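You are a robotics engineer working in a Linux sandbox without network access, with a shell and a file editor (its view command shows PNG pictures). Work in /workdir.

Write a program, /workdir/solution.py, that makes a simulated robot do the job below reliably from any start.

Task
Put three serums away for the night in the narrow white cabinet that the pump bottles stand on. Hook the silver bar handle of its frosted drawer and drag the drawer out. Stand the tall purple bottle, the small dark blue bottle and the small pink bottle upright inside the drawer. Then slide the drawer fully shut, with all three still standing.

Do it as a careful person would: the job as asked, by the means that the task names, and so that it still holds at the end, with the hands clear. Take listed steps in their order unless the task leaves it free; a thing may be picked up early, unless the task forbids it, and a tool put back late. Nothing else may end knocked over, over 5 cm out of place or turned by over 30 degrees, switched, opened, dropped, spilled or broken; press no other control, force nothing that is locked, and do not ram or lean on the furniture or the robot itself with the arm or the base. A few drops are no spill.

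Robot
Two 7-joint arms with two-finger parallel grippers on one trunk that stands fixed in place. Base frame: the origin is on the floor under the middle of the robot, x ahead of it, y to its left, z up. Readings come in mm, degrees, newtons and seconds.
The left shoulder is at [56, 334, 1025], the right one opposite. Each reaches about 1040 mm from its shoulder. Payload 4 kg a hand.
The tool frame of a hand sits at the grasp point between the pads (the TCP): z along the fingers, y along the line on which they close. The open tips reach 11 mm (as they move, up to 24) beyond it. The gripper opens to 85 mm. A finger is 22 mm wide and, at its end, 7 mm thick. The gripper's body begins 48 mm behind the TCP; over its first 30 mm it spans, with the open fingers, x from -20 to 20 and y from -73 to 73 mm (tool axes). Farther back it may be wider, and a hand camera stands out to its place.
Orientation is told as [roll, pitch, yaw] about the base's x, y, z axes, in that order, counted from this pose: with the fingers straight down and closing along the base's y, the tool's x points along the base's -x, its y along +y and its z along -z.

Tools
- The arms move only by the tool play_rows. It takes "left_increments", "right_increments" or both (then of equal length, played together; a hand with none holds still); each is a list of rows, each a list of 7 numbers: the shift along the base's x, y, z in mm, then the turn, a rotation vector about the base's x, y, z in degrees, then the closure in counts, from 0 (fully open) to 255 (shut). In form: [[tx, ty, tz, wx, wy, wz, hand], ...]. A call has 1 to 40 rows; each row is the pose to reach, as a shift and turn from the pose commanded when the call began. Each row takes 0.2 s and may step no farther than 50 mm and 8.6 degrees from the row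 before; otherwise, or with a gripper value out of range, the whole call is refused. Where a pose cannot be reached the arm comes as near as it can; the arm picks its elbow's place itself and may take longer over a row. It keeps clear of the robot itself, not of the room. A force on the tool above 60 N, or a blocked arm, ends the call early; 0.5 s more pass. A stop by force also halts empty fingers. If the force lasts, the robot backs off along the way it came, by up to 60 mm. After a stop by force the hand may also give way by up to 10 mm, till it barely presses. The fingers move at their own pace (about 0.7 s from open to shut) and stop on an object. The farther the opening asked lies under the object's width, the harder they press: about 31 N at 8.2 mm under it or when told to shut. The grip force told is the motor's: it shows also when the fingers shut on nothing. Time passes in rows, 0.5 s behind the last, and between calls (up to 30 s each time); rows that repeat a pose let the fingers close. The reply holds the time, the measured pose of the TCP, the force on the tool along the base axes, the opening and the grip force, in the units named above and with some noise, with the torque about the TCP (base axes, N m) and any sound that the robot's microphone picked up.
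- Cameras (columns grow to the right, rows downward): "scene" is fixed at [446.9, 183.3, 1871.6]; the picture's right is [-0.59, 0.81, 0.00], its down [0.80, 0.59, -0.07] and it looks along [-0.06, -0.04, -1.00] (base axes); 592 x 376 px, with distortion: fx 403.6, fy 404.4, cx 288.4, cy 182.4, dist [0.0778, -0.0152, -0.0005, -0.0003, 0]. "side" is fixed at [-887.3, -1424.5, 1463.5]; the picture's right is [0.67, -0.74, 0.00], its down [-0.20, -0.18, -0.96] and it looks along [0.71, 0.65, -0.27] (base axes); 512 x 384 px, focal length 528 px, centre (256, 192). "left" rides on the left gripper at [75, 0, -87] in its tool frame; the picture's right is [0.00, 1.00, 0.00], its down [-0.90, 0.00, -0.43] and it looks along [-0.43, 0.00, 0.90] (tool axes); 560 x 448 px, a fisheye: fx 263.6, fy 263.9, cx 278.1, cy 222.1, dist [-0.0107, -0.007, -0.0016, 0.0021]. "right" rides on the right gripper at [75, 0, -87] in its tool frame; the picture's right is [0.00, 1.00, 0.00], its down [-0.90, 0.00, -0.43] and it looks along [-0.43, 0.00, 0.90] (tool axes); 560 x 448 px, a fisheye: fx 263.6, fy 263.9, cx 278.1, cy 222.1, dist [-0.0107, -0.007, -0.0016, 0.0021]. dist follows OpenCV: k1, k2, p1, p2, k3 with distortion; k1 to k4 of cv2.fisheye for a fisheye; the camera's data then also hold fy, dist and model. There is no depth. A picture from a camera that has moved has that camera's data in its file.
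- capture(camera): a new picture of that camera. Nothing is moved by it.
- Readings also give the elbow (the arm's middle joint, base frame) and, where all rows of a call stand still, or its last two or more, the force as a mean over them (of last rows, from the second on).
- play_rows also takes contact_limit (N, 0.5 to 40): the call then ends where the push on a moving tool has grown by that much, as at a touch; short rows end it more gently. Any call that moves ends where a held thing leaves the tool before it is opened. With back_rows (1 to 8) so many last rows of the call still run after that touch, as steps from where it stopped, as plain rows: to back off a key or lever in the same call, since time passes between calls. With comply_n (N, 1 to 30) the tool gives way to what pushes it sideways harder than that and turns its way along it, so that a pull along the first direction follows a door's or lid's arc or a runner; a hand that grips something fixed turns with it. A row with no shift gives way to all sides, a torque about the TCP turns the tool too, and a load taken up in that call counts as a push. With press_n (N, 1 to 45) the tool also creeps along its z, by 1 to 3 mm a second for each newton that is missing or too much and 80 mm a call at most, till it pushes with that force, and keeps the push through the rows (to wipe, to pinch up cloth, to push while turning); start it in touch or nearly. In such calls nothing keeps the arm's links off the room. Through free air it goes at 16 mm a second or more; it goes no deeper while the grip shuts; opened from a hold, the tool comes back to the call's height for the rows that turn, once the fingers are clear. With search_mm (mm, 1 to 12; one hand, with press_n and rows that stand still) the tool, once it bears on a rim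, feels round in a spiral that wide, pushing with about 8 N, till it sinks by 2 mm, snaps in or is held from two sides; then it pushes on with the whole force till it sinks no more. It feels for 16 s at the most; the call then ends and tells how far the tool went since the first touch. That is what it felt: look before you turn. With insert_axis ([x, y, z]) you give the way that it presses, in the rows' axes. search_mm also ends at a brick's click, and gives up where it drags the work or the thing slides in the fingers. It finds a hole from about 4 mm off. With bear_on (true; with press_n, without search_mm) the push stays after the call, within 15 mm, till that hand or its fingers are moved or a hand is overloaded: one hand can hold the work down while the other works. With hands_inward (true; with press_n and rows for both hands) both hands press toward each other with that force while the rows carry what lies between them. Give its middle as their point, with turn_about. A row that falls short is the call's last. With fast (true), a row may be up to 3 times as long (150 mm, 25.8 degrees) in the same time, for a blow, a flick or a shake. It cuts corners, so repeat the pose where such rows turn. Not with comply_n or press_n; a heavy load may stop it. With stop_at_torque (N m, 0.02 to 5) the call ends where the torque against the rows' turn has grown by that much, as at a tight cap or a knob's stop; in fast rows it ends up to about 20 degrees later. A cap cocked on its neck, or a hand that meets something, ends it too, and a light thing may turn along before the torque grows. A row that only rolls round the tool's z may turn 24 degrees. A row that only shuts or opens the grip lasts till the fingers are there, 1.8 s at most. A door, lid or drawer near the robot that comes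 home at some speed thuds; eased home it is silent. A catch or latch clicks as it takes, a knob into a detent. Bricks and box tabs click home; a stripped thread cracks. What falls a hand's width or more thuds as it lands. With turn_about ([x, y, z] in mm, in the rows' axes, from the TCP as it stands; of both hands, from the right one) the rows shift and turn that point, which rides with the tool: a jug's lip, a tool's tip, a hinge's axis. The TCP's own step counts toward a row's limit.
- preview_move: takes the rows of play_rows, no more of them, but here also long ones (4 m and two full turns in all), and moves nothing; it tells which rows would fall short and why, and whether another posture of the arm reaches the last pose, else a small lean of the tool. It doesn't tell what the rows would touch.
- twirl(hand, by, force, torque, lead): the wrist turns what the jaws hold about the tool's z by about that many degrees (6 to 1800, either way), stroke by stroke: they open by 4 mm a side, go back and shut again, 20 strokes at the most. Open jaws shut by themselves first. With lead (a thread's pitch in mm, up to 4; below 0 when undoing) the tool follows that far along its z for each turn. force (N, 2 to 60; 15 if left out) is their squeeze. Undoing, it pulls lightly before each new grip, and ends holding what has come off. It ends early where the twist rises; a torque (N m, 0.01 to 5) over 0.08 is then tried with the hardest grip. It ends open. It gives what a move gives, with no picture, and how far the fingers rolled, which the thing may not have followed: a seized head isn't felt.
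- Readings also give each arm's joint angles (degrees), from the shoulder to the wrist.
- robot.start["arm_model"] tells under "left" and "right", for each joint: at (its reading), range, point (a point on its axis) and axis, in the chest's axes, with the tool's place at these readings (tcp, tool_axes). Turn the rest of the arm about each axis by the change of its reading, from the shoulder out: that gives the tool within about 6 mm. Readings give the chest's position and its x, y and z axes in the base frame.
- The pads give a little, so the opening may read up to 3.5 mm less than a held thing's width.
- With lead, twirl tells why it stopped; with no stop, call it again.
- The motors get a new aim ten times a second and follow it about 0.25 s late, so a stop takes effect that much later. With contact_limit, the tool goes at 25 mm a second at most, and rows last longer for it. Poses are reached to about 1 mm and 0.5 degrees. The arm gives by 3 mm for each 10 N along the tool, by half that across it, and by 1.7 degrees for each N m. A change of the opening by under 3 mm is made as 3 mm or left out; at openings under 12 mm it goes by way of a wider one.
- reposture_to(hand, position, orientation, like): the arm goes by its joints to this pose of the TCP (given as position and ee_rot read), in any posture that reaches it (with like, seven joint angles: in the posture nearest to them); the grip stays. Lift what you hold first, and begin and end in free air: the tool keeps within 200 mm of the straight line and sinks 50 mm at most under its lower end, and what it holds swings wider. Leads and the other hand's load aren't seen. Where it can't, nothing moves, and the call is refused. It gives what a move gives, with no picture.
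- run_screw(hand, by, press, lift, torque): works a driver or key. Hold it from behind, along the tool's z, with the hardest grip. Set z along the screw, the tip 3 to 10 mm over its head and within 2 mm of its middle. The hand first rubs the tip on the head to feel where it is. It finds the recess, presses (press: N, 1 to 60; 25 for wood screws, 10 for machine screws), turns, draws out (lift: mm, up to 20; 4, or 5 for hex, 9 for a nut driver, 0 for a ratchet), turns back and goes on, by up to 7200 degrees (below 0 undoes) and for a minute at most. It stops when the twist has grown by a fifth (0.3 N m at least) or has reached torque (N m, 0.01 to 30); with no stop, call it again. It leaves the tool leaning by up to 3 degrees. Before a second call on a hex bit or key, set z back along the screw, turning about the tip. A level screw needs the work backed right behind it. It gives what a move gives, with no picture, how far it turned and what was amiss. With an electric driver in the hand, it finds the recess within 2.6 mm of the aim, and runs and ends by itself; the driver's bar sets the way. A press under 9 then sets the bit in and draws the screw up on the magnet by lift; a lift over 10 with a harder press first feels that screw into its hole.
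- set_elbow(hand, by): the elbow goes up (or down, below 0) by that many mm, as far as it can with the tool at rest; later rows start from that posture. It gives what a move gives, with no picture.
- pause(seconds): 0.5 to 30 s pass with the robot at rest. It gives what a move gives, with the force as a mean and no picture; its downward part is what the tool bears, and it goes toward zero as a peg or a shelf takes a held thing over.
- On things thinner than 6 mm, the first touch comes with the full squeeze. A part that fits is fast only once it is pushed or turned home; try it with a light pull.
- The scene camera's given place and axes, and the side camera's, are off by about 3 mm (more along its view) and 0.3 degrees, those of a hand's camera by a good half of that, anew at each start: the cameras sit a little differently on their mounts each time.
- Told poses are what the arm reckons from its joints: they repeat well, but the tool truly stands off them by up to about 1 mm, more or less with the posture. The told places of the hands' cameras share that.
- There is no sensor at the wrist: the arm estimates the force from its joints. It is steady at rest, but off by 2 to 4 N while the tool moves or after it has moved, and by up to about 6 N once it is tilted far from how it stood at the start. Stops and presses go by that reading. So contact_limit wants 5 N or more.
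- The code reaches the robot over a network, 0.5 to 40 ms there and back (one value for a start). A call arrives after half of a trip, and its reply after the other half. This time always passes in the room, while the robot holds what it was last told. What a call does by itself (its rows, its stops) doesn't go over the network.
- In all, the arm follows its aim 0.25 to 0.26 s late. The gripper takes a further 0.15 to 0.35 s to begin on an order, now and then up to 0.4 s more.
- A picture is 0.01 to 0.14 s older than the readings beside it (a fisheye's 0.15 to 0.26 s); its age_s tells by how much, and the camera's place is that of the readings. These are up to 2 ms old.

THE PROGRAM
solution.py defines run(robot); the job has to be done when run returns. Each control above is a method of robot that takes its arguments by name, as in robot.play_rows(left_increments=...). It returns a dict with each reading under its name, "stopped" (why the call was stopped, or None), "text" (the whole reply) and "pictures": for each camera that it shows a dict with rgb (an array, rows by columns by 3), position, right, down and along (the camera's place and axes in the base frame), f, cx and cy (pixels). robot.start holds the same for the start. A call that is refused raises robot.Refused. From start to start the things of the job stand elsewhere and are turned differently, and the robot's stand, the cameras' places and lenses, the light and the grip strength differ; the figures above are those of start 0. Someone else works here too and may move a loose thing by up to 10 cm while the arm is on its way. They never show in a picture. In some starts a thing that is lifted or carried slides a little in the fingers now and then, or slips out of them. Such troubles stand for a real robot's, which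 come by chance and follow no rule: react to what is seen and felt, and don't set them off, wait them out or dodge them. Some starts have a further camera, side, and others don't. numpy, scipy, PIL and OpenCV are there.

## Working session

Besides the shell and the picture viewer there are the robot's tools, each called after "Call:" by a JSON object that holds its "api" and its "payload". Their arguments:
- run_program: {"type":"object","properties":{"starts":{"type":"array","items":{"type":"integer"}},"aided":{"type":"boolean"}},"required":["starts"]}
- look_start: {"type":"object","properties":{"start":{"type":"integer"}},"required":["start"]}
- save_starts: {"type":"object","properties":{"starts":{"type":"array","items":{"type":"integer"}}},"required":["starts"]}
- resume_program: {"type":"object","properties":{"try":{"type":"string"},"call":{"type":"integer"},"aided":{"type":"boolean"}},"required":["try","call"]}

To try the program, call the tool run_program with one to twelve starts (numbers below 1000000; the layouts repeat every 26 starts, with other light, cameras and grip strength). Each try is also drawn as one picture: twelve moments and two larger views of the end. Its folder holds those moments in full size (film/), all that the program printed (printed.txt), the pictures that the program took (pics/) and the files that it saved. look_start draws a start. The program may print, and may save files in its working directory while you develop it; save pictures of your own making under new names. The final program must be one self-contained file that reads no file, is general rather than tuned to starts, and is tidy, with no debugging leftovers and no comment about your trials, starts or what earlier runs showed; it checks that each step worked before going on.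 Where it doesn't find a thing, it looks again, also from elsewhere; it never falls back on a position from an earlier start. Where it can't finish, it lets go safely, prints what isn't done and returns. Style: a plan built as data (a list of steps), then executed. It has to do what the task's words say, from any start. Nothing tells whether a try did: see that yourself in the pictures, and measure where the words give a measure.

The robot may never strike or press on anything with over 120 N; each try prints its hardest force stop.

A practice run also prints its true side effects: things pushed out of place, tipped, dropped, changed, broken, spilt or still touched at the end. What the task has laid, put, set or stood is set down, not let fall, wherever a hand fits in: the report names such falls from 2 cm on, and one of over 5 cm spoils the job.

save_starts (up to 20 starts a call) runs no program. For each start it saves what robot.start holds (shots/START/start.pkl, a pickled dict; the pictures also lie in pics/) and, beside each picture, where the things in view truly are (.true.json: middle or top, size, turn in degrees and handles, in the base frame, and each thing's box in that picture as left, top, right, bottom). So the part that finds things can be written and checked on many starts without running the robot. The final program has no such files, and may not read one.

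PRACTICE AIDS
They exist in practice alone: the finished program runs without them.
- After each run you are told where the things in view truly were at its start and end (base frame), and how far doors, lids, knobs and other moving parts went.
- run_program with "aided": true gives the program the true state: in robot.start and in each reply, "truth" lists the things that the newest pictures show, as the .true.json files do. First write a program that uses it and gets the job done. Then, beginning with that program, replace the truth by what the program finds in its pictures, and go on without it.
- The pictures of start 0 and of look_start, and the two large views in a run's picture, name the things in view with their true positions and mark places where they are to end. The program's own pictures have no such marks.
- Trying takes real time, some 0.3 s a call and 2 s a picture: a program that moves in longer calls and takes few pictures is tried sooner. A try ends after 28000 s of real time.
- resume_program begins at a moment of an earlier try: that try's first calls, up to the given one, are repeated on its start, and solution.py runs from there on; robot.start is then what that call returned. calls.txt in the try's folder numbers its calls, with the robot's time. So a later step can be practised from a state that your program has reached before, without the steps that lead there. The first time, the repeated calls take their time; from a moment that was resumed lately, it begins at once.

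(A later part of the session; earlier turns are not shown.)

```bash
cd /workdir && wc -l src/*.py && cat src/60_job.py
```

```text
  158 src/10_geom.py
   75 src/20_space.py
  117 src/30_hand.py
   64 src/40_view.py
   76 src/42_cabinet.py
  196 src/44_bottles.py
  198 src/50_plan.py
  394 src/60_job.py
  120 src/dev_job.py
   82 src/dev_wrap.py
   23 src/ex_drop.py
   19 src/ex_probe.py
   20 src/ex_slip.py
 1542 total


# ---------------------------------------------------------------- the job

# Rests of the hands, in the base frame, and further turns of them in which to look for the cabinet.
RESTS = {"left": pose_at(580, 380, 1200, -20, 25), "right": pose_at(600, -270, 1200, 25, 25)}
GLANCES = (0, 20, -20)
# Poses from which the top is surveyed: at first by both hands, later by the left one alone.
FIRST_TOUR = {"left": [pose_at(50, 150, 1190, -65, 35)],
              "right": [pose_at(-90, 70, 1140, -15, 18), pose_at(-100, -130, 1130, 10, 15)]}
LEFT_TOUR = [pose_at(120, 210, 1190, -85, 32), pose_at(20, 170, 1190, -60, 35),
             pose_at(-60, 100, 1140, -38, 25), pose_at(-90, 0, 1130, -20, 25)]
# Poses from which the left hand looks into the drawer, told as if that were shut.
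DRAWER_TOUR = [pose_at(165, 130, 880, -104, 25), pose_at(135, 120, 930, -90, 45), pose_at(75, -50, 930, -50, 45)]
# The right hand's way down in front of the drawer, and its axes with one finger behind the bar.
WAY_TO_BAR = [pose_at(-170, -60, 1050, 0, 20), pose_at(-130, 0, 750, 0, 20)]
HOOK_AXES, HOOK_OPENING = aim(0, 50) @ turn([0, 0, 90]), 23.4
SQUEEZE = 8.5        # the jaws are asked this far under a bottle's width


class Job:
    """The steps of the job, and what is known about the cabinet and the bottles."""

    def __init__(self, robot):
        self.robot = robot
        self.left, self.right = Hand(robot, "left"), Hand(robot, "right")
        self.frame, self.views, self.bottles = Frame(), [], []
        self.slide = 0.0         # how far the drawer is out
        self.hooked = None       # the right hand's pose on the bar of the shut drawer
        self.doubted = []        # bottles that have already led to a new survey
        self.held = None         # the move whose bottle is in the left hand

    def space(self, without=None):
        return Space(self.slide, [bottle for bottle in self.bottles if bottle is not without])

    def on_top(self):
        return [bottle for bottle in self.bottles if bottle.stands_on(TOP_Z)]

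    def stowed(self):
        return [bottle.name for bottle in self.bottles if bottle.stands_on(FLOOR_Z)]

    def serum(self, name):
        return next((bottle for bottle in self.bottles if bottle.name == name), None)

    def unseen(self):
        return [name for name in SERUMS if not self.serum(name)]

    def note(self, name, bottle):
        """Replace what is known about a serum; None tells that its place is not known."""
        self.bottles = [other for other in self.bottles if other.name != name] + [bottle] * bool(bottle)

    def travel(self, goal):
        """Take the empty left hand to goal, if there is a clear way."""
        way = way_to(self.left, self.space(), goal)
        if way:
            self.left.go(*way)
        return bool(way)

    def rest_left(self):
        """Take the empty left hand to its rest, in a posture that has room for every move."""
        rest = self.frame.pose_from_base(RESTS["left"])
        if not self.travel(rest):
            self.left.go(raised(self.left.pose, rest.position[2]))
        self.left.go(Swing(*rest))

    # ------------------------------------------------------------ looking round

    def find_cabinet(self):
        hands = (self.left, self.right)
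        for hand in hands:
            x, y, _ = hand.pose.position
            hand.closure = 0
            hand.go(Pose(np.array([x, np.copysign(max(abs(y), 250), y), 1250]), hand.pose.axes))
        for glance in GLANCES:
            for hand in hands:
                hand.go(Swing(RESTS[hand.side].position, turn(UP * glance) @ RESTS[hand.side].axes))
            self.views = [hand.look() for hand in hands]
            views = self.views + [View(self.robot.capture(camera="scene")["pictures"]["scene"])]
            frame, agreeing = max((fit_cabinet(views, frame) for frame in locate_top(views)), key=lambda fit: fit[1])
            if agreeing > 150:
                self.frame = self.left.frame = self.right.frame = frame
                return
        raise Trouble("the cabinet is not in sight")

    def find_bottles(self):
        for hand in (self.left, self.right):
            for pose in FIRST_TOUR[hand.side]:
                hand.go(pose)
                self.views.append(hand.look())
        frame, agreeing = fit_cabinet(self.views, self.frame)
        if agreeing < 200:
            raise Trouble("what was taken for the cabinet does not have its outline")
        self.frame = self.left.frame = self.right.frame = frame
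        self.update_top(self.views)
        self.right.go(WAY_TO_BAR[0])
        if self.unseen():
            self.look_on_top(self.views)
        self.rest_left()
        if len(self.unseen()) > 1:
            raise Trouble(f"not in sight: {', '.join(self.unseen())}")

    def tour(self, poses):
        """Pictures from those poses that the left hand can get to."""
        self.left.grip(85)
        views = [self.left.look() for pose in poses if self.travel(pose)]
        return views if len(views) > 1 else views + [self.left.look()]

    def update_top(self, views):
        """Forget the bottles that have left their places on the top, and add those that are new there."""
        sights = [Sight(view, self.frame) for view in views]

        def find(bottle):
            showing = [sight for sight in sights if sight.shows(bottle, self.on_top())]
            return find_near(bottle, showing) if showing else (bottle.foot, THERE)

        self.bottles = [bottle for bottle in self.bottles
                        if bottle.in_drawer or bottle.stands_on(TOP_Z) and find(bottle)[1] >= THERE]
        self.bottles += survey(sights, self.on_top())
        for name in self.unseen():
            name_serum(name, sights, self.on_top())
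        for bottle in self.on_top():
            foot, fit = find(bottle)
            if fit >= THERE:
                bottle.foot = foot
        for name in self.unseen():
            found, fit = locate(name, sights, [(*CABINET[:2], TOP_Z)], self.bottles)
            self.note(name, found if fit > 1.5 * FOUND else None)

    def look_on_top(self, views=()):
        self.rest_left()
        self.update_top([*views, *self.tour([self.left.pose] + LEFT_TOUR)])

    def look_in_drawer(self):
        """See whether the serums in the drawer still stand, and whether lost ones have fallen in."""
        out = np.array([-self.slide, 0, 0])
        floor = grid_of(np.arange(62, 225, 6), np.arange(-112, 113, 6), [FLOOR_Z]) + out
        sights = [Sight(view, self.frame, floor) for view in self.tour([shifted(pose, out) for pose in DRAWER_TOUR])]
        surfaces = [(np.add(xs, out[0]), (-125, 125), z) for xs, z in (((50, 260), FLOOR_Z), ((220, 340), CARTONS_Z))]
        for name in [bottle.name for bottle in self.bottles if bottle.in_drawer] + self.unseen():
            if name not in self.stowed() or find_near(self.serum(name), sights)[1] < GLIMPSED:
                found, fit = locate(name, sights, surfaces, self.bottles)
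                self.note(name, found if fit > FOUND else None)

    # ------------------------------------------------------------ the drawer

    def hook_bar(self):
        hand = self.right
        for _ in range(3):
            hand.go(WAY_TO_BAR[1])
            frame, _ = fit_cabinet(self.views + [hand.look()], self.frame)
            bar = Pose(self.frame.from_base(frame.to_base(UP * BAR_Z)), HOOK_AXES)
            far, near, goal = (shifted(bar, -back * HOOK_AXES[:, 2]) for back in (130, 60, 10))
            hand.closure = hand.closure_for(HOOK_OPENING)
            hand.go(far, near)
            hand.move(goal, 25, contact_limit=8)
            if np.linalg.norm(hand.pose.position - goal.position) < 8:
                hand.grip(0)
                if self.bar_is_held():
                    self.hooked = hand.pose
                    return
                hand.grip(HOOK_OPENING)
            hand.go(near, far, speed=80)
            self.views = self.views[2:]
        raise Trouble("the fingers did not get round the bar")

    def bar_is_held(self):
        return abs(self.right.opening - BAR_WIDTH) < 3

    def drag_to(self, slide, speed, **options):
        """Slide the drawer by its bar, and note how far out it then is."""
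        self.right.move(shifted(self.right.pose, [self.slide - slide, 0, 0]), speed, **options)
        self.slide = self.hooked.position[0] - self.right.pose.position[0]
        if not self.bar_is_held():
            raise Trouble("the bar has left the fingers")

    def open_drawer(self):
        for _ in range(3):
            self.drag_to(TRAVEL - 10, 90, comply_n=8)
            if self.slide > TRAVEL - 20:
                return
        raise Trouble(f"the drawer came out by only {self.slide:.0f} mm")

    def shut_drawer(self):
        self.drag_to(12, 60, comply_n=8)
        for push in (15, 28, 40):
            self.drag_to(-8, 12, contact_limit=push)
            if self.slide < 1.5:
                return
        raise Trouble(f"the drawer stays open by {self.slide:.0f} mm")

    def unhook_bar(self):
        hand, self.hooked = self.right, None
        hand.grip(HOOK_OPENING)
        hand.go(shifted(hand.pose, -70 * HOOK_AXES[:, 2]), speed=60)

    # ------------------------------------------------------------ the bottles

    def stow_serum(self):
        """Stand one more serum in the drawer; whatever goes amiss leads to a new look and a new try."""
        wanted = len(self.stowed()) + 1
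        for _ in range(8):
            move = self.choose() or self.search()
            come_to = self.come_to_standing if move.bottle.stands_on(TOP_Z) else self.come_to_fallen
            move = come_to(move)
            if move and self.take(move) and self.carry(move):
                if self.serum(move.bottle.name).in_drawer:
                    self.look_in_drawer()
                else:
                    self.look_on_top()
            self.rest_left()
            if len(self.stowed()) == wanted:
                return
        raise Trouble("no further serum came to stand in the drawer")

    def choose(self):
        """A fallen serum, or the first that can be carried low with room to spare, or else the easiest."""
        waiting = [self.serum(name) for name in SERUMS if self.serum(name) and name not in self.stowed()]
        best = (-np.inf, None)
        for bottle in sorted(waiting, key=lambda bottle: bottle.stands_on(TOP_Z)):
            standing = bottle.stands_on(TOP_Z)
            move = (plan_move if standing else plan_rescue)(self.left, self.space(bottle), bottle)
            if move:
                rise = move.carry[-1].position[2] - move.grasp.position[2]
                ease = min(move.gap, 9) - 0.02 * (rise - LIFT)
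                if ease > 8 or not standing:
                    return move
                best = max(best, (ease, move), key=lambda choice: choice[0])
        return best[1]

    def search(self):
        """Look everywhere anew for a serum that can be moved."""
        self.look_on_top()
        self.look_in_drawer()
        self.rest_left()
        move = self.choose()
        if not move:
            left_over = [f"the {name} bottle is {'out of reach' if self.serum(name) else 'not in sight'}"
                         for name in SERUMS if name not in self.stowed()]
            raise Trouble(", ".join(left_over))
        return move

    def come_to_standing(self, move):
        """Bring the open fingers round a bottle on the top, led by the camera; give the move as it then is."""
        hand, bottle = self.left, move.bottle
        hand.closure = hand.closure_for(bottle.build.opening)
        if not self.travel(move.look):
            raise Trouble(f"there is no clear way to the {bottle.name} bottle")
        for _ in range(2):
            before = bottle.foot
            if not self.sight_neighbours(bottle):
                return self.look_on_top()
            step = bottle.foot - before
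            move = move._replace(hover=shifted(move.hover, step), grasp=shifted(move.grasp, step),
                                 carry=[shifted(pose, step) for pose in move.carry[:-1]] + move.carry[-1:])
            hand.go(move.hover)
        if self.space(bottle).gap_along(hand_points(bottle.build.opening), [move.hover, move.grasp]) < 1.5:
            return None
        if hand.move(move.grasp, 25, contact_limit=7):
            foot, fit = find_near(bottle, [Sight(hand.look(), self.frame)])
            if fit > GLIMPSED and np.linalg.norm(foot - bottle.foot) < 7:
                return move
        hand.go(move.hover, speed=60)
        return self.look_on_top()

    def sight_neighbours(self, target):
        """Correct the places of the target and of the bottles near it; tell whether all are still there."""
        sight = Sight(self.left.look(), self.frame)
        for bottle in self.on_top():
            near = np.linalg.norm(bottle.foot - target.foot) < 130
            if bottle is target or near and sight.shows(bottle, self.on_top()):
                foot, fit = find_near(bottle, [sight])
                if fit < THERE and (bottle is target or bottle not in self.doubted):
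                    self.doubted.append(bottle)
                    return False
                if fit > 1.25 * THERE:
                    bottle.foot = foot
        return True

    def come_to_fallen(self, move):
        """Bring the open fingers round a fallen bottle; give the move if they got there."""
        hand = self.left
        hand.closure = hand.closure_for(move.bottle.build.opening)
        if not self.travel(turning_pose(hand, aim(-80, 45))):
            raise Trouble("the left hand has no room to turn")
        hand.go(move.look)
        if not hand.can_follow([move.hover, move.grasp]):
            raise Trouble(f"the arm cannot get to the fallen {move.bottle.name} bottle")
        hand.go(move.hover)
        hand.move(move.grasp, 25, contact_limit=7)
        if np.linalg.norm(hand.pose.position - move.grasp.position) < 6:
            return move
        return self.recover(move, [move.hover])

    def holds(self, move):
        return abs(self.left.opening - 2 * move.bottle.build.radius + 1) < 3.5

    def take(self, move):
        """Grip and lift the bottle; if it then hangs too low over the top, stand it back."""
        hand, bottle = self.left, move.bottle
        hand.grip(2 * bottle.build.radius - SQUEEZE)
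        self.held = move
        if not (self.holds(move) and hand.move(move.carry[0], 80) and self.holds(move)):
            return self.recover(move, [move.hover])
        if bottle.stands_on(TOP_Z):
            sag = Sight(hand.look(), self.frame).sag(carried(move, hand.pose))
            if not self.holds(move):
                return self.recover(move, [move.hover])
            if sag > 12:
                self.set_down(move.grasp)
                hand.go(shifted(move.hover, sag * UP), speed=80)
                return False
        return True

    def carry(self, move):
        """Take the lifted bottle over to its place and stand it there."""
        hand, bottle = self.left, carried(move, move.place)
        for pose in (*move.carry[1:], shifted(move.place, 100 * UP)):
            if not (hand.move(pose, 110) and self.holds(move)):
                return self.recover(move, [shifted(hand.pose, 40 * UP)])
        if not self.set_down(move.place):
            return self.recover(move, [])
        hand.go(raised(shifted(hand.pose, 40 * UP), bottle.foot[2] + bottle.build.height + 60), speed=80)
        hand.go(raised(hand.pose, TOP_Z - 20))
        return True

    def set_down(self, pose):
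        """Lower the held bottle toward pose till it bears, and let it go; tell whether it was held till then."""
        hand, move, height = self.left, self.held, np.inf
        for _ in range(6):
            if hand.move(shifted(pose, -12 * UP), 20, contact_limit=6) or not self.holds(move):
                break
            level = hand.pose.position[2] - pose.position[2]
            if level < 4 or height - level < 2:
                break
            height = level
        kept = self.holds(move)
        self.note(move.bottle.name, carried(move, pose))
        hand.grip(move.bottle.build.opening)
        self.held = None
        return kept

    def recover(self, move, way_back):
        """After a miss or a slip, draw the hand back and see where the bottle is now."""
        hand, name = self.left, move.bottle.name
        if self.held and self.holds(move):
            raise Trouble(f"the left hand was {hand.reply['stopped']}")
        self.held = None
        hand.grip(move.bottle.build.opening)
        hand.go(*way_back, speed=60)
        hand.go(raised(hand.pose, TOP_Z + 30), speed=80)
        self.rest_left()
        self.note(name, None)
        self.look_in_drawer()
        if not self.serum(name):
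            self.look_on_top()

    def let_go(self):
        """After trouble: set a held bottle down at the nearer end of its move, and free the bar."""
        hand, move = self.left, self.held
        if move and self.holds(move):
            pose = min(move.grasp, move.place, key=lambda end: np.linalg.norm((end.position - hand.pose.position)[:2]))
            hand.go(raised(pose, hand.pose.position[2]), speed=60)
            self.set_down(pose)
            hand.go(shifted(hand.pose, 130 * UP), speed=80)
        if self.hooked:
            self.unhook_bar()


PLAN = [
    ("find the cabinet", Job.find_cabinet),
    ("find the bottles on it", Job.find_bottles),
    ("hook the drawer's bar", Job.hook_bar),
    ("drag the drawer out", Job.open_drawer),
    ("stand the first serum in the drawer", Job.stow_serum),
    ("stand the second serum in the drawer", Job.stow_serum),
    ("stand the third serum in the drawer", Job.stow_serum),
    ("slide the drawer shut", Job.shut_drawer),
    ("take the hand off the bar", Job.unhook_bar),
]


def run(robot):
    job = Job(robot)
    for index, (_, step) in enumerate(PLAN):
        try:
            step(job)
        except (Trouble, robot.Refused) as trouble:
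            print(f"Stopped: {trouble}. Not done: {'; '.join(words for words, _ in PLAN[index:])}.")
            try:
                job.let_go()
            except (Trouble, robot.Refused) as second:
                print(f"The hands could not be drawn back: {second}.")
            return
    print("The three serums stand in the drawer, and it is shut.")
```

```bash
cd /workdir && cat src/44_bottles.py
```

```text
# ---------------------------------------------------------------- finding bottles

def grid_of(xs, ys, zs):
    return np.stack(np.meshgrid(xs, ys, zs), -1).reshape(-1, 3).astype(float)


def arc(radius, span=60, count=5):
    angles = np.radians(np.linspace(-span, span, count))
    return np.c_[radius * np.cos(angles), radius * np.sin(angles)]


def flanks(distance):
    return [(0, -distance), (0, distance)]


TOP_GRID = grid_of(np.arange(24, 488, 3), np.arange(-168, 169, 3), [TOP_Z])
NEARBY = grid_of(np.arange(-10, 10.1, 0.8), np.arange(-10, 10.1, 0.8), [0])
THERE = 0.7          # the least fit of a bottle that stands where it is looked for
GLIMPSED = 0.56      # the same where fingers or other bottles may hide much of it
FOUND = 0.4          # the least whole fit of a serum that is searched for


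class Sight:
    """A view in the cabinet's frame, with maps of how well each pixel fits each colour."""

    def __init__(self, view, frame, white_points=TOP_GRID[::7]):
        self.view, self.frame, self.eye = view, frame, frame.from_base(view.position)
        level = np.log(ndimage.gaussian_filter(view.rgb, (0.5, 0.5, 0)) / self.white(white_points) + 0.08)
        tone = np.stack([level[..., 0] - level[..., 1], level[..., 2] - level[..., 1], level.mean(-1)], -1)
        maps = {name: np.clip(2 - np.linalg.norm((tone - mean) / spread, axis=-1), 0, 1)
                for name, (mean, spread) in COLOURS.items()}
        maps["black"] = np.clip((-1.0 - tone[..., 2]) / 0.6, 0, 1) * np.exp(-8 * tone[..., 0] ** 2)
        self.maps = {name: (fit * view.clear).astype(np.float32) for name, fit in maps.items()}
        self.light = ndimage.gaussian_filter(np.log(view.rgb[..., 0] + 6), 0.7)

    def white(self, points):
        """The colour in which a white surface shows, of which some points may be covered."""
        pixels = self.view.project(self.frame.to_base(points))
        colours = sample(self.view.rgb, pixels)[sample(self.view.clear, pixels) > 0.99]
        if len(colours) < 50:
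            colours = self.view.rgb[self.view.clear > 0]
        return np.median(colours[colours.min(1) >= np.percentile(colours.min(1), 55)], 0) + 1

    def spots(self, bottle, heights, rim):
        """Pixels of points round a bottle's axis; rim holds their steps toward the camera and aside."""
        aside = unit(np.cross(bottle.axis, self.eye - bottle.foot))
        basis = np.stack([np.cross(aside, bottle.axis), aside, np.broadcast_to(bottle.axis, aside.shape)], -2)
        steps = np.array([(*step, height) for height in heights for step in rim])
        return self.view.project(self.frame.to_base(bottle.foot[..., None, :] + steps @ basis))

    def share(self, colour, bottle, heights, rim):
        return sample(self.maps[colour], self.spots(bottle, heights, rim)).mean(-1)

    def contrast(self, bottle, heights, inner, outer):
        """How much lighter the picture is on an outer rim than on an inner one, from -1 to 1."""
        inside, outside = (sample(self.light, self.spots(bottle, heights, rim)) for rim in (inner, outer))
        return np.clip(4 * (outside - inside), -1, 1).mean(-1)

    def collar_fit(self, bottle):
        build, r = bottle.build, bottle.build.radius
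        spill = (self.share("gold", bottle, [build.neck - 7], flanks(r + 4))
                 + self.share("gold", bottle, [build.shoulder - 3], arc(r, 30, 3))) / 2
        return np.maximum(self.share("gold", bottle, [build.neck - 10, build.neck - 3], arc(r)) - spill, 0)

    def pump_fit(self, bottle):
        build = bottle.build
        heights = [build.neck + 4, build.pump - 9, build.pump - 1]
        return self.share("black", bottle, heights, flanks(0.35 * build.radius))

    def head_fit(self, bottle):
        """How well a gold collar with a black pump on it shows."""
        return np.sqrt(self.collar_fit(bottle) * self.pump_fit(bottle))

    def body_fit(self, bottle):
        """How well the colour of a serum shows; a label may hide most of it."""
        heights, r = np.linspace(8, bottle.build.shoulder - 5, 7), bottle.build.radius
        return (self.share(bottle.name, bottle, heights, arc(r))
                - self.share(bottle.name, bottle, heights, flanks(r + 4)))

    def rim_fit(self, bottle):
        """How well the dark rims of the cap's and the pump's tops show."""
        build = bottle.build
        step = max(0.5, 1.4 * np.linalg.norm(bottle.foot.mean(0) + build.height * UP - self.eye)
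                   / self.view.focal[0])
        cap, pump = (self.contrast(bottle, [height], -arc(r - step, 110, 25), -arc(r + step, 110, 25))
                     for height, r in ((build.height, build.radius - 0.7), (build.pump, 0.535 * build.radius)))
        return 0.55 * cap + 0.45 * pump

    def outline_fit(self, bottle):
        """How well the flanks and the foot show against a light ground."""
        heights, r = np.linspace(5, bottle.build.height - 3, 8), bottle.build.radius
        return (self.contrast(bottle, heights, flanks(r - 2), flanks(r + 2))
                + self.contrast(bottle, [0], arc(r - 2.5, 70, 7), arc(r + 2.5, 70, 7))) / 2

    def sag(self, bottle):
        """How far a held, upright bottle hangs lower than it should; zero where that does not show clearly."""
        toward = unit((self.eye - bottle.foot) * [1, 1, 0])
        steps = grid_of(np.arange(-6, 6.1, 0.5), np.arange(-1, 1.1, 0.5), np.arange(-8, 56, 1.5))
        fits = self.rim_fit(bottle.at(bottle.foot + steps @ np.array([toward, np.cross(UP, toward), -UP])))
        return steps[fits.argmax(), 2] if fits.max() > 0.62 else 0.0

    def shows(self, bottle, others=()):
        """Whether a bottle's head is in view: neither behind the hand nor behind other bottles."""
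        build = bottle.build
        spots = self.spots(bottle, [build.shoulder, build.height], flanks(build.radius))
        shown = sample(self.view.clear, spots).min(-1) > 0.99
        for other in others:
            shown &= other is bottle or ~self.hides(other, bottle.collar)
        return shown

    def hides(self, bottle, points):
        """Whether a bottle stands in the lines of sight to points, or has its collar behind them."""
        lines = points - self.eye
        share = (lines[..., :2] @ (bottle.foot - self.eye)[:2]) / (lines[..., :2] ** 2).sum(-1)
        nearest = self.eye + share[..., None] * lines - bottle.foot
        reach = bottle.build.radius * np.abs(lines[..., 2]) / np.linalg.norm(lines[..., :2], axis=-1) + 3
        before = (share < 1) & (nearest[..., 2] < bottle.build.height + reach)
        on_collar = np.abs(nearest[..., 2] - bottle.build.neck + 7) < 12 + reach
        return (np.linalg.norm(nearest[..., :2], axis=-1) < bottle.build.radius + 5) & (before | on_collar)


def find_near(bottle, sights):
    """The foot close to the known one where a standing bottle fits best, and that fit."""
    guesses = bottle.at(bottle.foot + NEARBY)
    fits = np.mean([sight.head_fit(guesses) + sight.rim_fit(guesses)
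                    + (0.6 * sight.body_fit(guesses) if bottle.name else 0) for sight in sights], 0)
    return np.average(guesses.foot, 0, np.maximum(fits - fits.max() + 0.15, 0)), fits.max()


def survey(sights, known):
    """The bottles that stand on the cabinet besides the known ones."""
    kinds = [Bottle(None, build, TOP_GRID) for build in (SMALL, MEDIUM, TALL)]
    fits = np.array([[sight.head_fit(kind) for sight in sights] for kind in kinds])
    shown = np.array([[sight.shows(kind) for sight in sights] for kind in kinds])
    found, fresh = [], known
    while True:
        for bottle in fresh:
            for kind, mask in zip(kinds, shown):
                apart = kind.build.radius + bottle.build.radius - 3
                mask &= np.linalg.norm(TOP_GRID - bottle.foot, axis=-1) > apart
                mask &= ~np.array([sight.hides(bottle, kind.collar) for sight in sights])
        votes = (fits * shown).sum(1) - 0.5 * (fits * shown).max(1) - 0.25 * (shown & (fits < 0.1)).sum(1)
        kind, cell = np.unravel_index(votes.argmax(), votes.shape)
        if votes[kind, cell] < 0.5:
            return found
        fresh = [kinds[kind].at(TOP_GRID[cell])]
        found += fresh


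def name_serum(name, sights, bottles):
    """Give a serum's name to the nameless bottle that clearly shows its colour."""
    build = SERUMS[name]
    fitting = [bottle for bottle in bottles if not bottle.name and bottle.build.radius == build.radius]
    hues = [np.mean(sorted(sight.body_fit(Bottle(name, build, bottle.foot)) for sight in sights)[-2:])
            for bottle in fitting]
    second, best = sorted(hues + [0, 0.03])[-2:]
    if best > 2.5 * max(second, 0.03):
        bottle = fitting[int(np.argmax(hues))]
        bottle.name, bottle.build = name, build


def resting(name, guesses):
    """A serum on a level surface; a guess holds its collar's x and y, the level, and its lean along x and y."""
    build, lean = SERUMS[name], np.linalg.norm(guesses[..., 3:], axis=-1, keepdims=True)
    tilt = np.radians(np.where(lean < 9, 0, np.minimum(lean, 90)))
    flat = np.sin(tilt) * guesses[..., 3:] / (lean + 1e-9)
    step = np.concatenate([-(build.neck - 7) * flat, build.radius * np.sin(tilt)], -1)
    return Bottle(name, build, guesses[..., :3] + step, np.concatenate([flat, np.cos(tilt)], -1))


def whole_fit(bottle, sights):
    """How well all parts of a serum show together, however it is tipped."""
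    shown = np.array([[sight.shows(bottle)] for sight in sights])
    parts = [[fit(bottle) for fit in (sight.collar_fit, sight.body_fit, sight.pump_fit, sight.outline_fit)]
             for sight in sights]
    collar, body, pump, outline = np.maximum((shown * parts).sum(0), 0) / np.maximum(shown.sum(0), 3)
    return np.cbrt((collar + 0.005) * (body + 0.005) * (pump + 0.1)) * (1 + outline)


def locate(name, sights, surfaces, bottles):
    """Where a serum stands, leans or lies among bottles on some surfaces (x range, y range, z), and its fit."""
    collars = [other.collar for other in bottles if other.name != name] + [-UP]
    chance = np.random.default_rng(0)
    guesses = np.vstack([chance.uniform((x[0], y[0], z, -100, -100), (x[1], y[1], z, 100, 100),
                                        (int(np.ptp(x) * np.ptp(y) / 5), 5)) for x, y, z in surfaces])
    guesses[::6, 3:] = 0
    for spread in (8, 6, 4, 3, 2, 1.5, 1, 0):
        bottle = resting(name, guesses)
        odds = (cdist(bottle.collar, collars).min(-1) > 24) * np.where(bottle.axis[:, 2] == 1, 1.1, 1)
        fits = odds * whole_fit(bottle, sights)
        best = guesses[np.argsort(-fits)[:50]]
        steps = chance.normal(0, spread, (1500, 5)) * [1, 1, 0, 1, 1]
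        guesses = np.vstack([best, np.repeat(best, 30, 0) + steps])
    return resting(name, best[0]), fits.max()
```

```bash
cd /workdir && ls runs/025_start103 && cat runs/025_start103/out.txt | cut -c1-220 | tail -120
```

```text
calls.txt
film
film.png
log.pkl
out.txt
pics
printed.txt
solution.py
update_top 5 views 15 bottles unseen [] frame [721.2  66.9  44.8] [1.9s]
drag_to 321.2 w11.6 [0.0s]
choose dark blue [ 72.   31.8 900. ]  gap 11 h 53 yaw -57 pitch 35 away [ 0.  0. 60.] place [104.  -80.5 655.5] p35 [3.0s]
   near dark blue [0.6 0.1 0. ] 1.76
   near dark blue [ 0.5 -0.9  0. ] 1.31
   near dark blue [-0.4  2.   0. ] 1.12
come_to_standing dark blue True q[38, 39, 32, 103, 39, -17, -53] [0.4s]
sag dark blue -0.5 [0.0s]
take dark blue True w29.5 [0.1s]
   stop set_down stopped in row 29 (left hand): the force on the tool changed by as much as was asked; the commanded pose now l
set_down [ 0.2 -0.4  0.2] [0.0s]
carry dark blue True q[11, 54, -27, 88, 94, -17, -51] [0.1s]
   near dark blue [ 0.5 -0.8  0. ] 0.88
look_in_drawer ['dark blue'] [0.4s]
choose pink [  81.6 -116.3  900. ]  gap 13 h 53 yaw -65 pitch 35 away [ 0.  0. 60.] place [169.3 -50.1 655.5] p35 [3.4s]
   near pink [ 0.3 -1.2  0. ] 1.73
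   near pink [ 0.4 -0.3  0. ] 1.18
   near pink [-0.1  2.   0. ] 1.42
come_to_standing pink True q[3, 56, -36, 70, 90, 20, -68] [0.6s]
sag pink 2.5 [0.1s]
take pink True w28.8 [0.2s]
   stop set_down stopped in row 27 (left hand): the force on the tool changed by as much as was asked; the commanded pose now l
   stop set_down stopped in row 3 (left hand): the force on the tool changed by as much as was asked; the commanded pose now li
set_down [-0.1  0.2  4.2] [0.0s]
carry pink True q[2, 59, -53, 102, 140, 36, -108] [0.1s]
   near dark blue [ 0.7 -1.4  0. ] 0.79
   near pink [-1.1 -0.1  0. ] 1.79
look_in_drawer ['dark blue', 'pink'] [0.4s]
choose purple [146.3  18.3 900. ]  gap 6 h 95 yaw -4 pitch 30 away [ 0.  0. 60.] place [105.4 -17.  697.9] p30 [1.1s]
   near purple [ 1.7 -0.7  0. ] 1.48
   near purple [0.9 0.7 0. ] 0.98
   near purple [-1.7  0.1  0. ] 1.09
come_to_standing purple True q[24, 56, -15, 57, 78, 70, -104] [0.4s]
sag purple -0.5 [0.0s]
take purple True w34.9 [0.2s]
   stop set_down stopped in row 29 (left hand): the force on the tool changed by as much as was asked; the commanded pose now l
set_down [-0.5 -0.1  0.8] [0.0s]
carry purple True q[-14, 76, -74, 108, 142, 29, -73] [0.1s]
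   near dark blue [1.4 0.1 0. ] 0.54
   locate dark blue [-215.7  -10.1  609.2] tilt 25 F 0.15
   near pink [-1.2 -0.1  0. ] 1.69
   near purple [0.9 0.9 0. ] 0.92
look_in_drawer ['pink', 'purple'] [1.6s]
choose NONE [0.0s]
   locate dark blue [265.8  48.4 903.3] tilt 13 F 0.12
update_top 5 views 15 bottles unseen ['dark blue'] frame [721.2  66.9  44.8] [5.4s]
look_on_top  [5.7s]
   near pink [-1.3 -0.2  0. ] 1.75
   near purple [1.4 1.3 0. ] 0.91
   locate dark blue [-217.7  -13.1  608.7] tilt 22 F 0.14
look_in_drawer ['pink', 'purple'] [1.6s]
choose NONE [0.0s]
```

```bash
cd /workdir && cat src/50_plan.py src/20_space.py
```

```text
# ---------------------------------------------------------------- choosing grasps and ways

# How the fingers hold a bottle: how high on it, how steeply, and how far beyond the TCP its axis lies.
Hold = namedtuple("Hold", "height pitch lead")
# A bottle as it may be put down, with what speaks against that and the yaws of the hand that suit it.
Place = namedtuple("Place", "bottle cost yaws")
# All poses of the hand from a first look at a bottle to setting it down, and the room that they leave.
Move = namedtuple("Move", "bottle gap look hover grasp carry place")
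LIFT = 50                                      # a bottle first rises by this much
TURNING_POINT = np.array([-280, 290, 1330])    # with the wrist here, the hand has room to turn any way


def heading(pose):
    return unit(pose.axes[:, 2] * [1, 1, 0])


def grasp_of(bottle, hold, yaw):
    axes = bottle.axes @ aim(yaw, hold.pitch)
    return Pose(bottle.foot + hold.height * bottle.axis - hold.lead * axes[:, 2], axes)


def carried(move, pose):
    """The bottle of a move, as it is when the hand has taken it to pose."""
    spin = pose.axes @ move.grasp.axes.T
    foot = pose.position + spin @ (move.bottle.foot - move.grasp.position)
    return move.bottle.at(foot, spin @ move.bottle.axis)


def slots(space, bottle):
    """Places to stand a bottle at in the drawer; the next in order suits best."""
    filled = sum(other.stands_on(FLOOR_Z) for other in space.bottles)
    return [Place(bottle.at(step + (x - space.slide, y, FLOOR_Z)),
                  4 * abs(index - filled) + 0.1 * np.linalg.norm(step), range(-122, -57, 8))
            for index, (x, y) in enumerate(SLOTS) for step in grid_of([0, -10, 10], [0, -10, 10], [0])]


def ledges(bottle):
    """Places at the top's front to stand a bottle at, if its grasp does not suit the drawer."""
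    return [Place(bottle.at([45, y, TOP_Z]), 25, range(-70, 1, 10)) for y in range(-120, 141, 20)]


def beds(space, bottle):
    """Places near the left arm where a bottle that lies awkwardly can be laid, to be taken anew."""
    middles = np.vstack([grid_of(np.array([125, 160]) - space.slide, [25, 50], [FLOOR_Z]),
                         grid_of([80], [80, 105], [TOP_Z])]) + bottle.build.radius * UP
    axes = {yaw: turn(UP * yaw)[:, 0] for yaw in range(0, 360, 30)}
    return [Place(bottle.at(middle - axis * bottle.build.height / 2, axis), 3 - 3 * axis[1], [yaw, yaw + 180])
            for middle in middles for yaw, axis in axes.items()]


def roominess(gap, ample=12):
    """The merit of a gap: more than ample does not count, and a tight one counts against it."""
    return min(gap, ample) - 2 * max(10 - gap, 0)


def best_place(hand, space, hold, places):
    """The roomiest pose to put a held bottle at one of places, as (merit, gap, pose)."""
    build = places[0].bottle.build
    skin, tube = hand_points(build.opening), tube_points(np.linspace(0, build.height, 6), build.radius)
    best = (-np.inf, 0, None)
    for bottle, cost, yaws in sorted(places, key=lambda place: place.cost):
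        around = space.gap(tube, Pose(bottle.foot, bottle.axes), False)
        for yaw in yaws:
            pose, total = grasp_of(bottle, hold, yaw), cost + 0.02 * abs(yaw - np.mean(yaws))
            if roominess(around) - total > best[0] and hand.reaches(pose, shifted(pose, 130 * UP)):
                gap = min(around, space.gap(skin, pose))
                if gap > 3 and roominess(gap) - total > best[0]:
                    best = (roominess(gap) - total, gap, pose)
    return best


def side_grasps(hand, space, bottle, hold):
    """Grasps of a bottle that stands on the top, as (cost, gap, pose)."""
    skin, toward = hand_points(bottle.build.opening), bottle.foot - hand.shoulder
    for aside in range(-60, 61, 4):
        pose = grasp_of(bottle, hold, np.degrees(np.arctan2(toward[1], toward[0])) + aside)
        lifted = shifted(pose, LIFT * UP)
        gap = space.gap(skin, pose) if hand.reaches(lifted) else 0
        if gap > 3:
            strain = max(hand.stretch(lifted) - 680, 0)
            yield 0.04 * abs(aside) + 0.08 * strain + 0.15 * abs(hold.pitch - 36), gap, pose


def way_down(hand, space, bottle, grasp, gap):
    """A pose to look from and a pose clear above the bottle, from which the open hand comes to the grasp."""
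    skin = hand_points(bottle.build.opening)
    above = at_level(grasp, bottle.foot[2] + bottle.build.height + 45)
    for back in (0, 30, 60, 100, 150):
        hover = shifted(above, -back * heading(grasp))
        if hand.reaches(hover) and space.gap_along(skin, [hover, grasp]) > min(gap, 12) - 2:
            looks = [shifted(above, UP * up - max(back + 20, 80) * heading(grasp)) for up in (10, 45, 80)]
            return max(looks, key=lambda look: min(space.gap_along(skin, [look, hover]), 20)), hover
    return None


def carrying_gap(space, bottle, grasp, way):
    return min(space.gap_along(hand_points(2 * bottle.build.radius), way),
               space.gap_along(held_points(bottle, grasp), way, False))


def way_across(hand, space, bottle, grasp, place, gap):
    """The lowest roomy way that carries a bottle from grasp to above place."""
    best = (-np.inf, None)
    for rise in (LIFT + 10, 110, 165, 230):
        for back in (0, 50, 110, 190):
            away = shifted(grasp, UP * rise - back * heading(grasp))
            way = [shifted(grasp, LIFT * UP), away, at_level(place, away.position[2])]
            if hand.reaches(*way):
                near, far = (carrying_gap(space, bottle, grasp, part) for part in (way[:2], way[1:]))
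                merit = min(near - min(gap, 14), far - 20, 0) - 0.01 * rise - 0.002 * back
                if min(near, far) > 3 and merit > best[0]:
                    best = (merit, way)
        if best[0] > -0.01 * rise - 1:
            break
    return best[1]


def plan_move(hand, space, bottle):
    """The roomiest way to take a bottle off the top, best by its middle, and stand it elsewhere."""
    choices = []
    for (lower, firmness), pitch in product(((18, 7), (0, 0)), (40, 35, 30, 25, 20)):
        hold = Hold(bottle.build.shoulder - lower, pitch, 6)
        grasps = list(side_grasps(hand, space, bottle, hold))
        merit, room, place = best_place(hand, space, hold, slots(space, bottle) + ledges(bottle))
        choices += [(roominess(gap, 22) + merit + firmness - cost, gap, room, grasp, place)
                    for cost, gap, grasp in grasps if place]
    for _, gap, room, grasp, place in sorted(choices, key=lambda choice: -choice[0])[:15]:
        down = way_down(hand, space, bottle, grasp, gap)
        carry = down and way_across(hand, space, bottle, grasp, place, gap)
        if carry and hand.can_follow([*down, grasp, *carry, place]):
            return Move(bottle, min(gap, room), *down, grasp, carry, place)
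    return None


def turning_pose(hand, axes):
    return Pose(TURNING_POINT + hand.WRIST_BACK * axes[:, 2], axes)


def way_out(hand, space, bottle, grasp, place):
    """The roomiest way to draw a fallen bottle out, turn it upright and bring it above place, and its gap."""
    skin, start = hand_points(bottle.build.opening), turning_pose(hand, grasp.axes)
    around = Space(space.slide, space.bottles + [bottle])
    turning = [start, Swing(*turning_pose(hand, place.axes))]
    if np.linalg.norm(turn_between(grasp.axes, place.axes)) < 60:
        turning = []
    best = (0, None)
    for lean, rise in product((UP, -grasp.axes[:, 2], bottle.axis, unit(hand.shoulder - grasp.position)), (130, 220)):
        out = unit(2 * UP + lean)
        hover = shifted(grasp, rise * out)
        way = [hover, *turning, raised(shifted(place, 90 * UP), ([hover] + turning)[-1].position[2])]
        if hand.reaches(*way) and around.gap_along(skin, [hover, grasp]) > 1:
            gap = min(around.gap_along(skin, [start, hover]), carrying_gap(space, bottle, grasp, way) - 5,
                      space.gap_along(skin, [hover, shifted(grasp, 8 * out)]), 12) - 0.1 * (1 - out[2])
            if gap > best[0]:
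                best = (gap, [shifted(grasp, LIFT * out)] + way)
    return best


def fallen_grasps(hand, space, bottle, hold):
    """The grasps from all sides of a fallen bottle that are free and in reach."""
    skin, around = hand_points(bottle.build.opening), Space(space.slide, space.bottles + [bottle])
    yaws = np.degrees(np.arctan2(bottle.axis[1], bottle.axis[0])) + np.arange(0, 360, 7.5)
    return [pose for pose in (grasp_of(bottle, hold, yaw) for yaw in yaws)
            if pose.axes[2, 2] < 0.01 and hand.reaches(pose) and around.gap(skin, pose) > 1]


def plan_rescue(hand, space, bottle):
    """The roomiest way to take up a bottle as it has fallen, and stand it up or else lay it nearer."""
    skin = hand_points(bottle.build.opening)
    for places, pitches in ((slots(space, bottle) + ledges(bottle), range(2, 39, 9)),
                            (beds(space, bottle), np.r_[-45:46:10, 135:226:10])):
        choices = []
        for share, pitch in product((0.25, 0.42, 0.58, 0.75), pitches):
            lead = 6 if bottle.axis[2] > 0.5 else 14 + 4 * abs(np.sin(np.radians(pitch)))
            hold = Hold(share * bottle.build.height, pitch, lead)
            grasps = fallen_grasps(hand, space, bottle, hold)
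            merit, _, place = best_place(hand, space, hold, places) if grasps else (0, 0, None)
            for grasp in grasps if place else []:
                cost = 8 * abs(share - 0.5) + 0.02 * np.linalg.norm(turn_between(grasp.axes, place.axes))
                choices.append((min(space.gap(skin, shifted(grasp, 8 * UP)), 12) + 0.3 * merit - cost, grasp, place))
        for _, grasp, place in sorted(choices, key=lambda choice: -choice[0])[:25]:
            gap, way = way_out(hand, space, bottle, grasp, place)
            if gap > 1:
                return Move(bottle, gap, Swing(*turning_pose(hand, grasp.axes)), way[1], grasp, way, place)
    return None


def way_to(hand, space, goal):
    """Poses that take the empty hand to goal, over whatever stands between."""
    start, skin = hand.pose, hand_points(85)
    need = min(space.gap(skin, start) - 2, space.gap(skin, goal) - 2, 25)
    for level in (0, 960, 1060, 1120, 1180, 1240):
        way = [at_level(pose, level) for pose in (start, goal) if pose.position[2] < level] + [goal]
        if space.gap_along(skin, [start] + way) >= max(need, 1) and hand.can_follow(way):
            return way
    return None


# ---------------------------------------------------------------- clearance

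def box_points(*ranges, step=9):
    lines = [np.linspace(low, high, int(np.ceil((high - low) / step)) + 1) for low, high in ranges]
    points = np.stack(np.meshgrid(*lines, indexing="ij"), -1)
    skin = np.ones(points.shape[:3], bool)
    skin[1:-1, 1:-1, 1:-1] = False
    return points[skin]


def tube_points(heights, radii):
    angles = np.radians(np.arange(0, 360, 15))
    return np.vstack([np.c_[r * np.cos(angles), r * np.sin(angles), np.full(len(angles), z)]
                      for z, r in np.broadcast(heights, radii)])


def hand_points(opening):
    """Points on the skin of the gripper, its cameras and the wrist, in the tool frame."""
    half = opening / 2
    finger = [box_points((-11, 11), (half, half + 8), (0, 22)),
              box_points((-11, 11), (half, half + 14), (-18, 0))]
    for back in range(20, 95, 8):
        outer = np.interp(back, [20, 25, 78, 95], [half + 22, half + 27, max(65, half + 31), 60])
        finger.append(box_points((-19, 19), (half + 4 if back < 48 else 0, outer), (-back, -back)))
    finger = np.vstack(finger)
    backs = np.arange(95, 360, 12)
    return np.vstack([finger, finger * [1, -1, 1],
                      tube_points(-backs, np.interp(backs, [240, 300], [38, 48])),
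                      box_points((-54, -33), (-17, 17), (-122, -85)),
                      box_points((38, 98), (-14, 14), (-118, -85)),
                      box_points((36, 80), (-45, 45), (-164, -143))])


def held_points(bottle, grasp):
    """Points on the skin of a bottle, with room for it to sag, in the frame of the tool that holds it."""
    skin = tube_points(np.linspace(-20, bottle.build.height, 14), bottle.build.radius)
    return (bottle.foot + skin @ bottle.axes.T - grasp.position) @ grasp.axes


def bottle_gap(points, bottles):
    """The least distance between points and bottles."""
    if not bottles:
        return np.inf
    feet, axes, builds = (np.array([getattr(bottle, part) for bottle in bottles])
                          for part in ("foot", "axis", "build"))
    radii, heights = builds.T
    along = points @ axes.T - (feet * axes).sum(-1)
    aside = np.sqrt(np.maximum(cdist(points, feet, "sqeuclidean") - along ** 2, 0)) - radii
    beyond = np.maximum(-along, along - heights)
    return np.hypot(np.maximum(aside, 0), np.maximum(beyond, 0)).min()


class Space:
    """The cabinet with its drawer slid out, and bottles, as things to keep clear of."""

    def __init__(self, slide, bottles):
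        self.slide, self.bottles = slide, bottles
        self.boxes = np.array((CABINET,) + DRAWER, float)
        self.boxes[1:, 0] -= slide

    def gap(self, points, pose, floors=True):
        """The least distance of tool points at a pose; without floors, only to walls and bottles."""
        points = pose.position + points @ pose.axes.T
        boxes = self.boxes if floors else self.boxes[1:-1]
        out = np.maximum(np.maximum(boxes[..., 0] - points[:, None], points[:, None] - boxes[..., 1]), 0)
        return min(np.sqrt((out ** 2).sum(-1).min()), bottle_gap(points, self.bottles))

    def gap_along(self, points, poses, floors=True):
        gaps = []
        for start, end in zip(poses, poses[1:]):
            count = steps_between(start, end, 15, 5)
            gaps += [self.gap(points, blend(start, end, k / count), floors) for k in range(count + 1)]
        return min(gaps)
```

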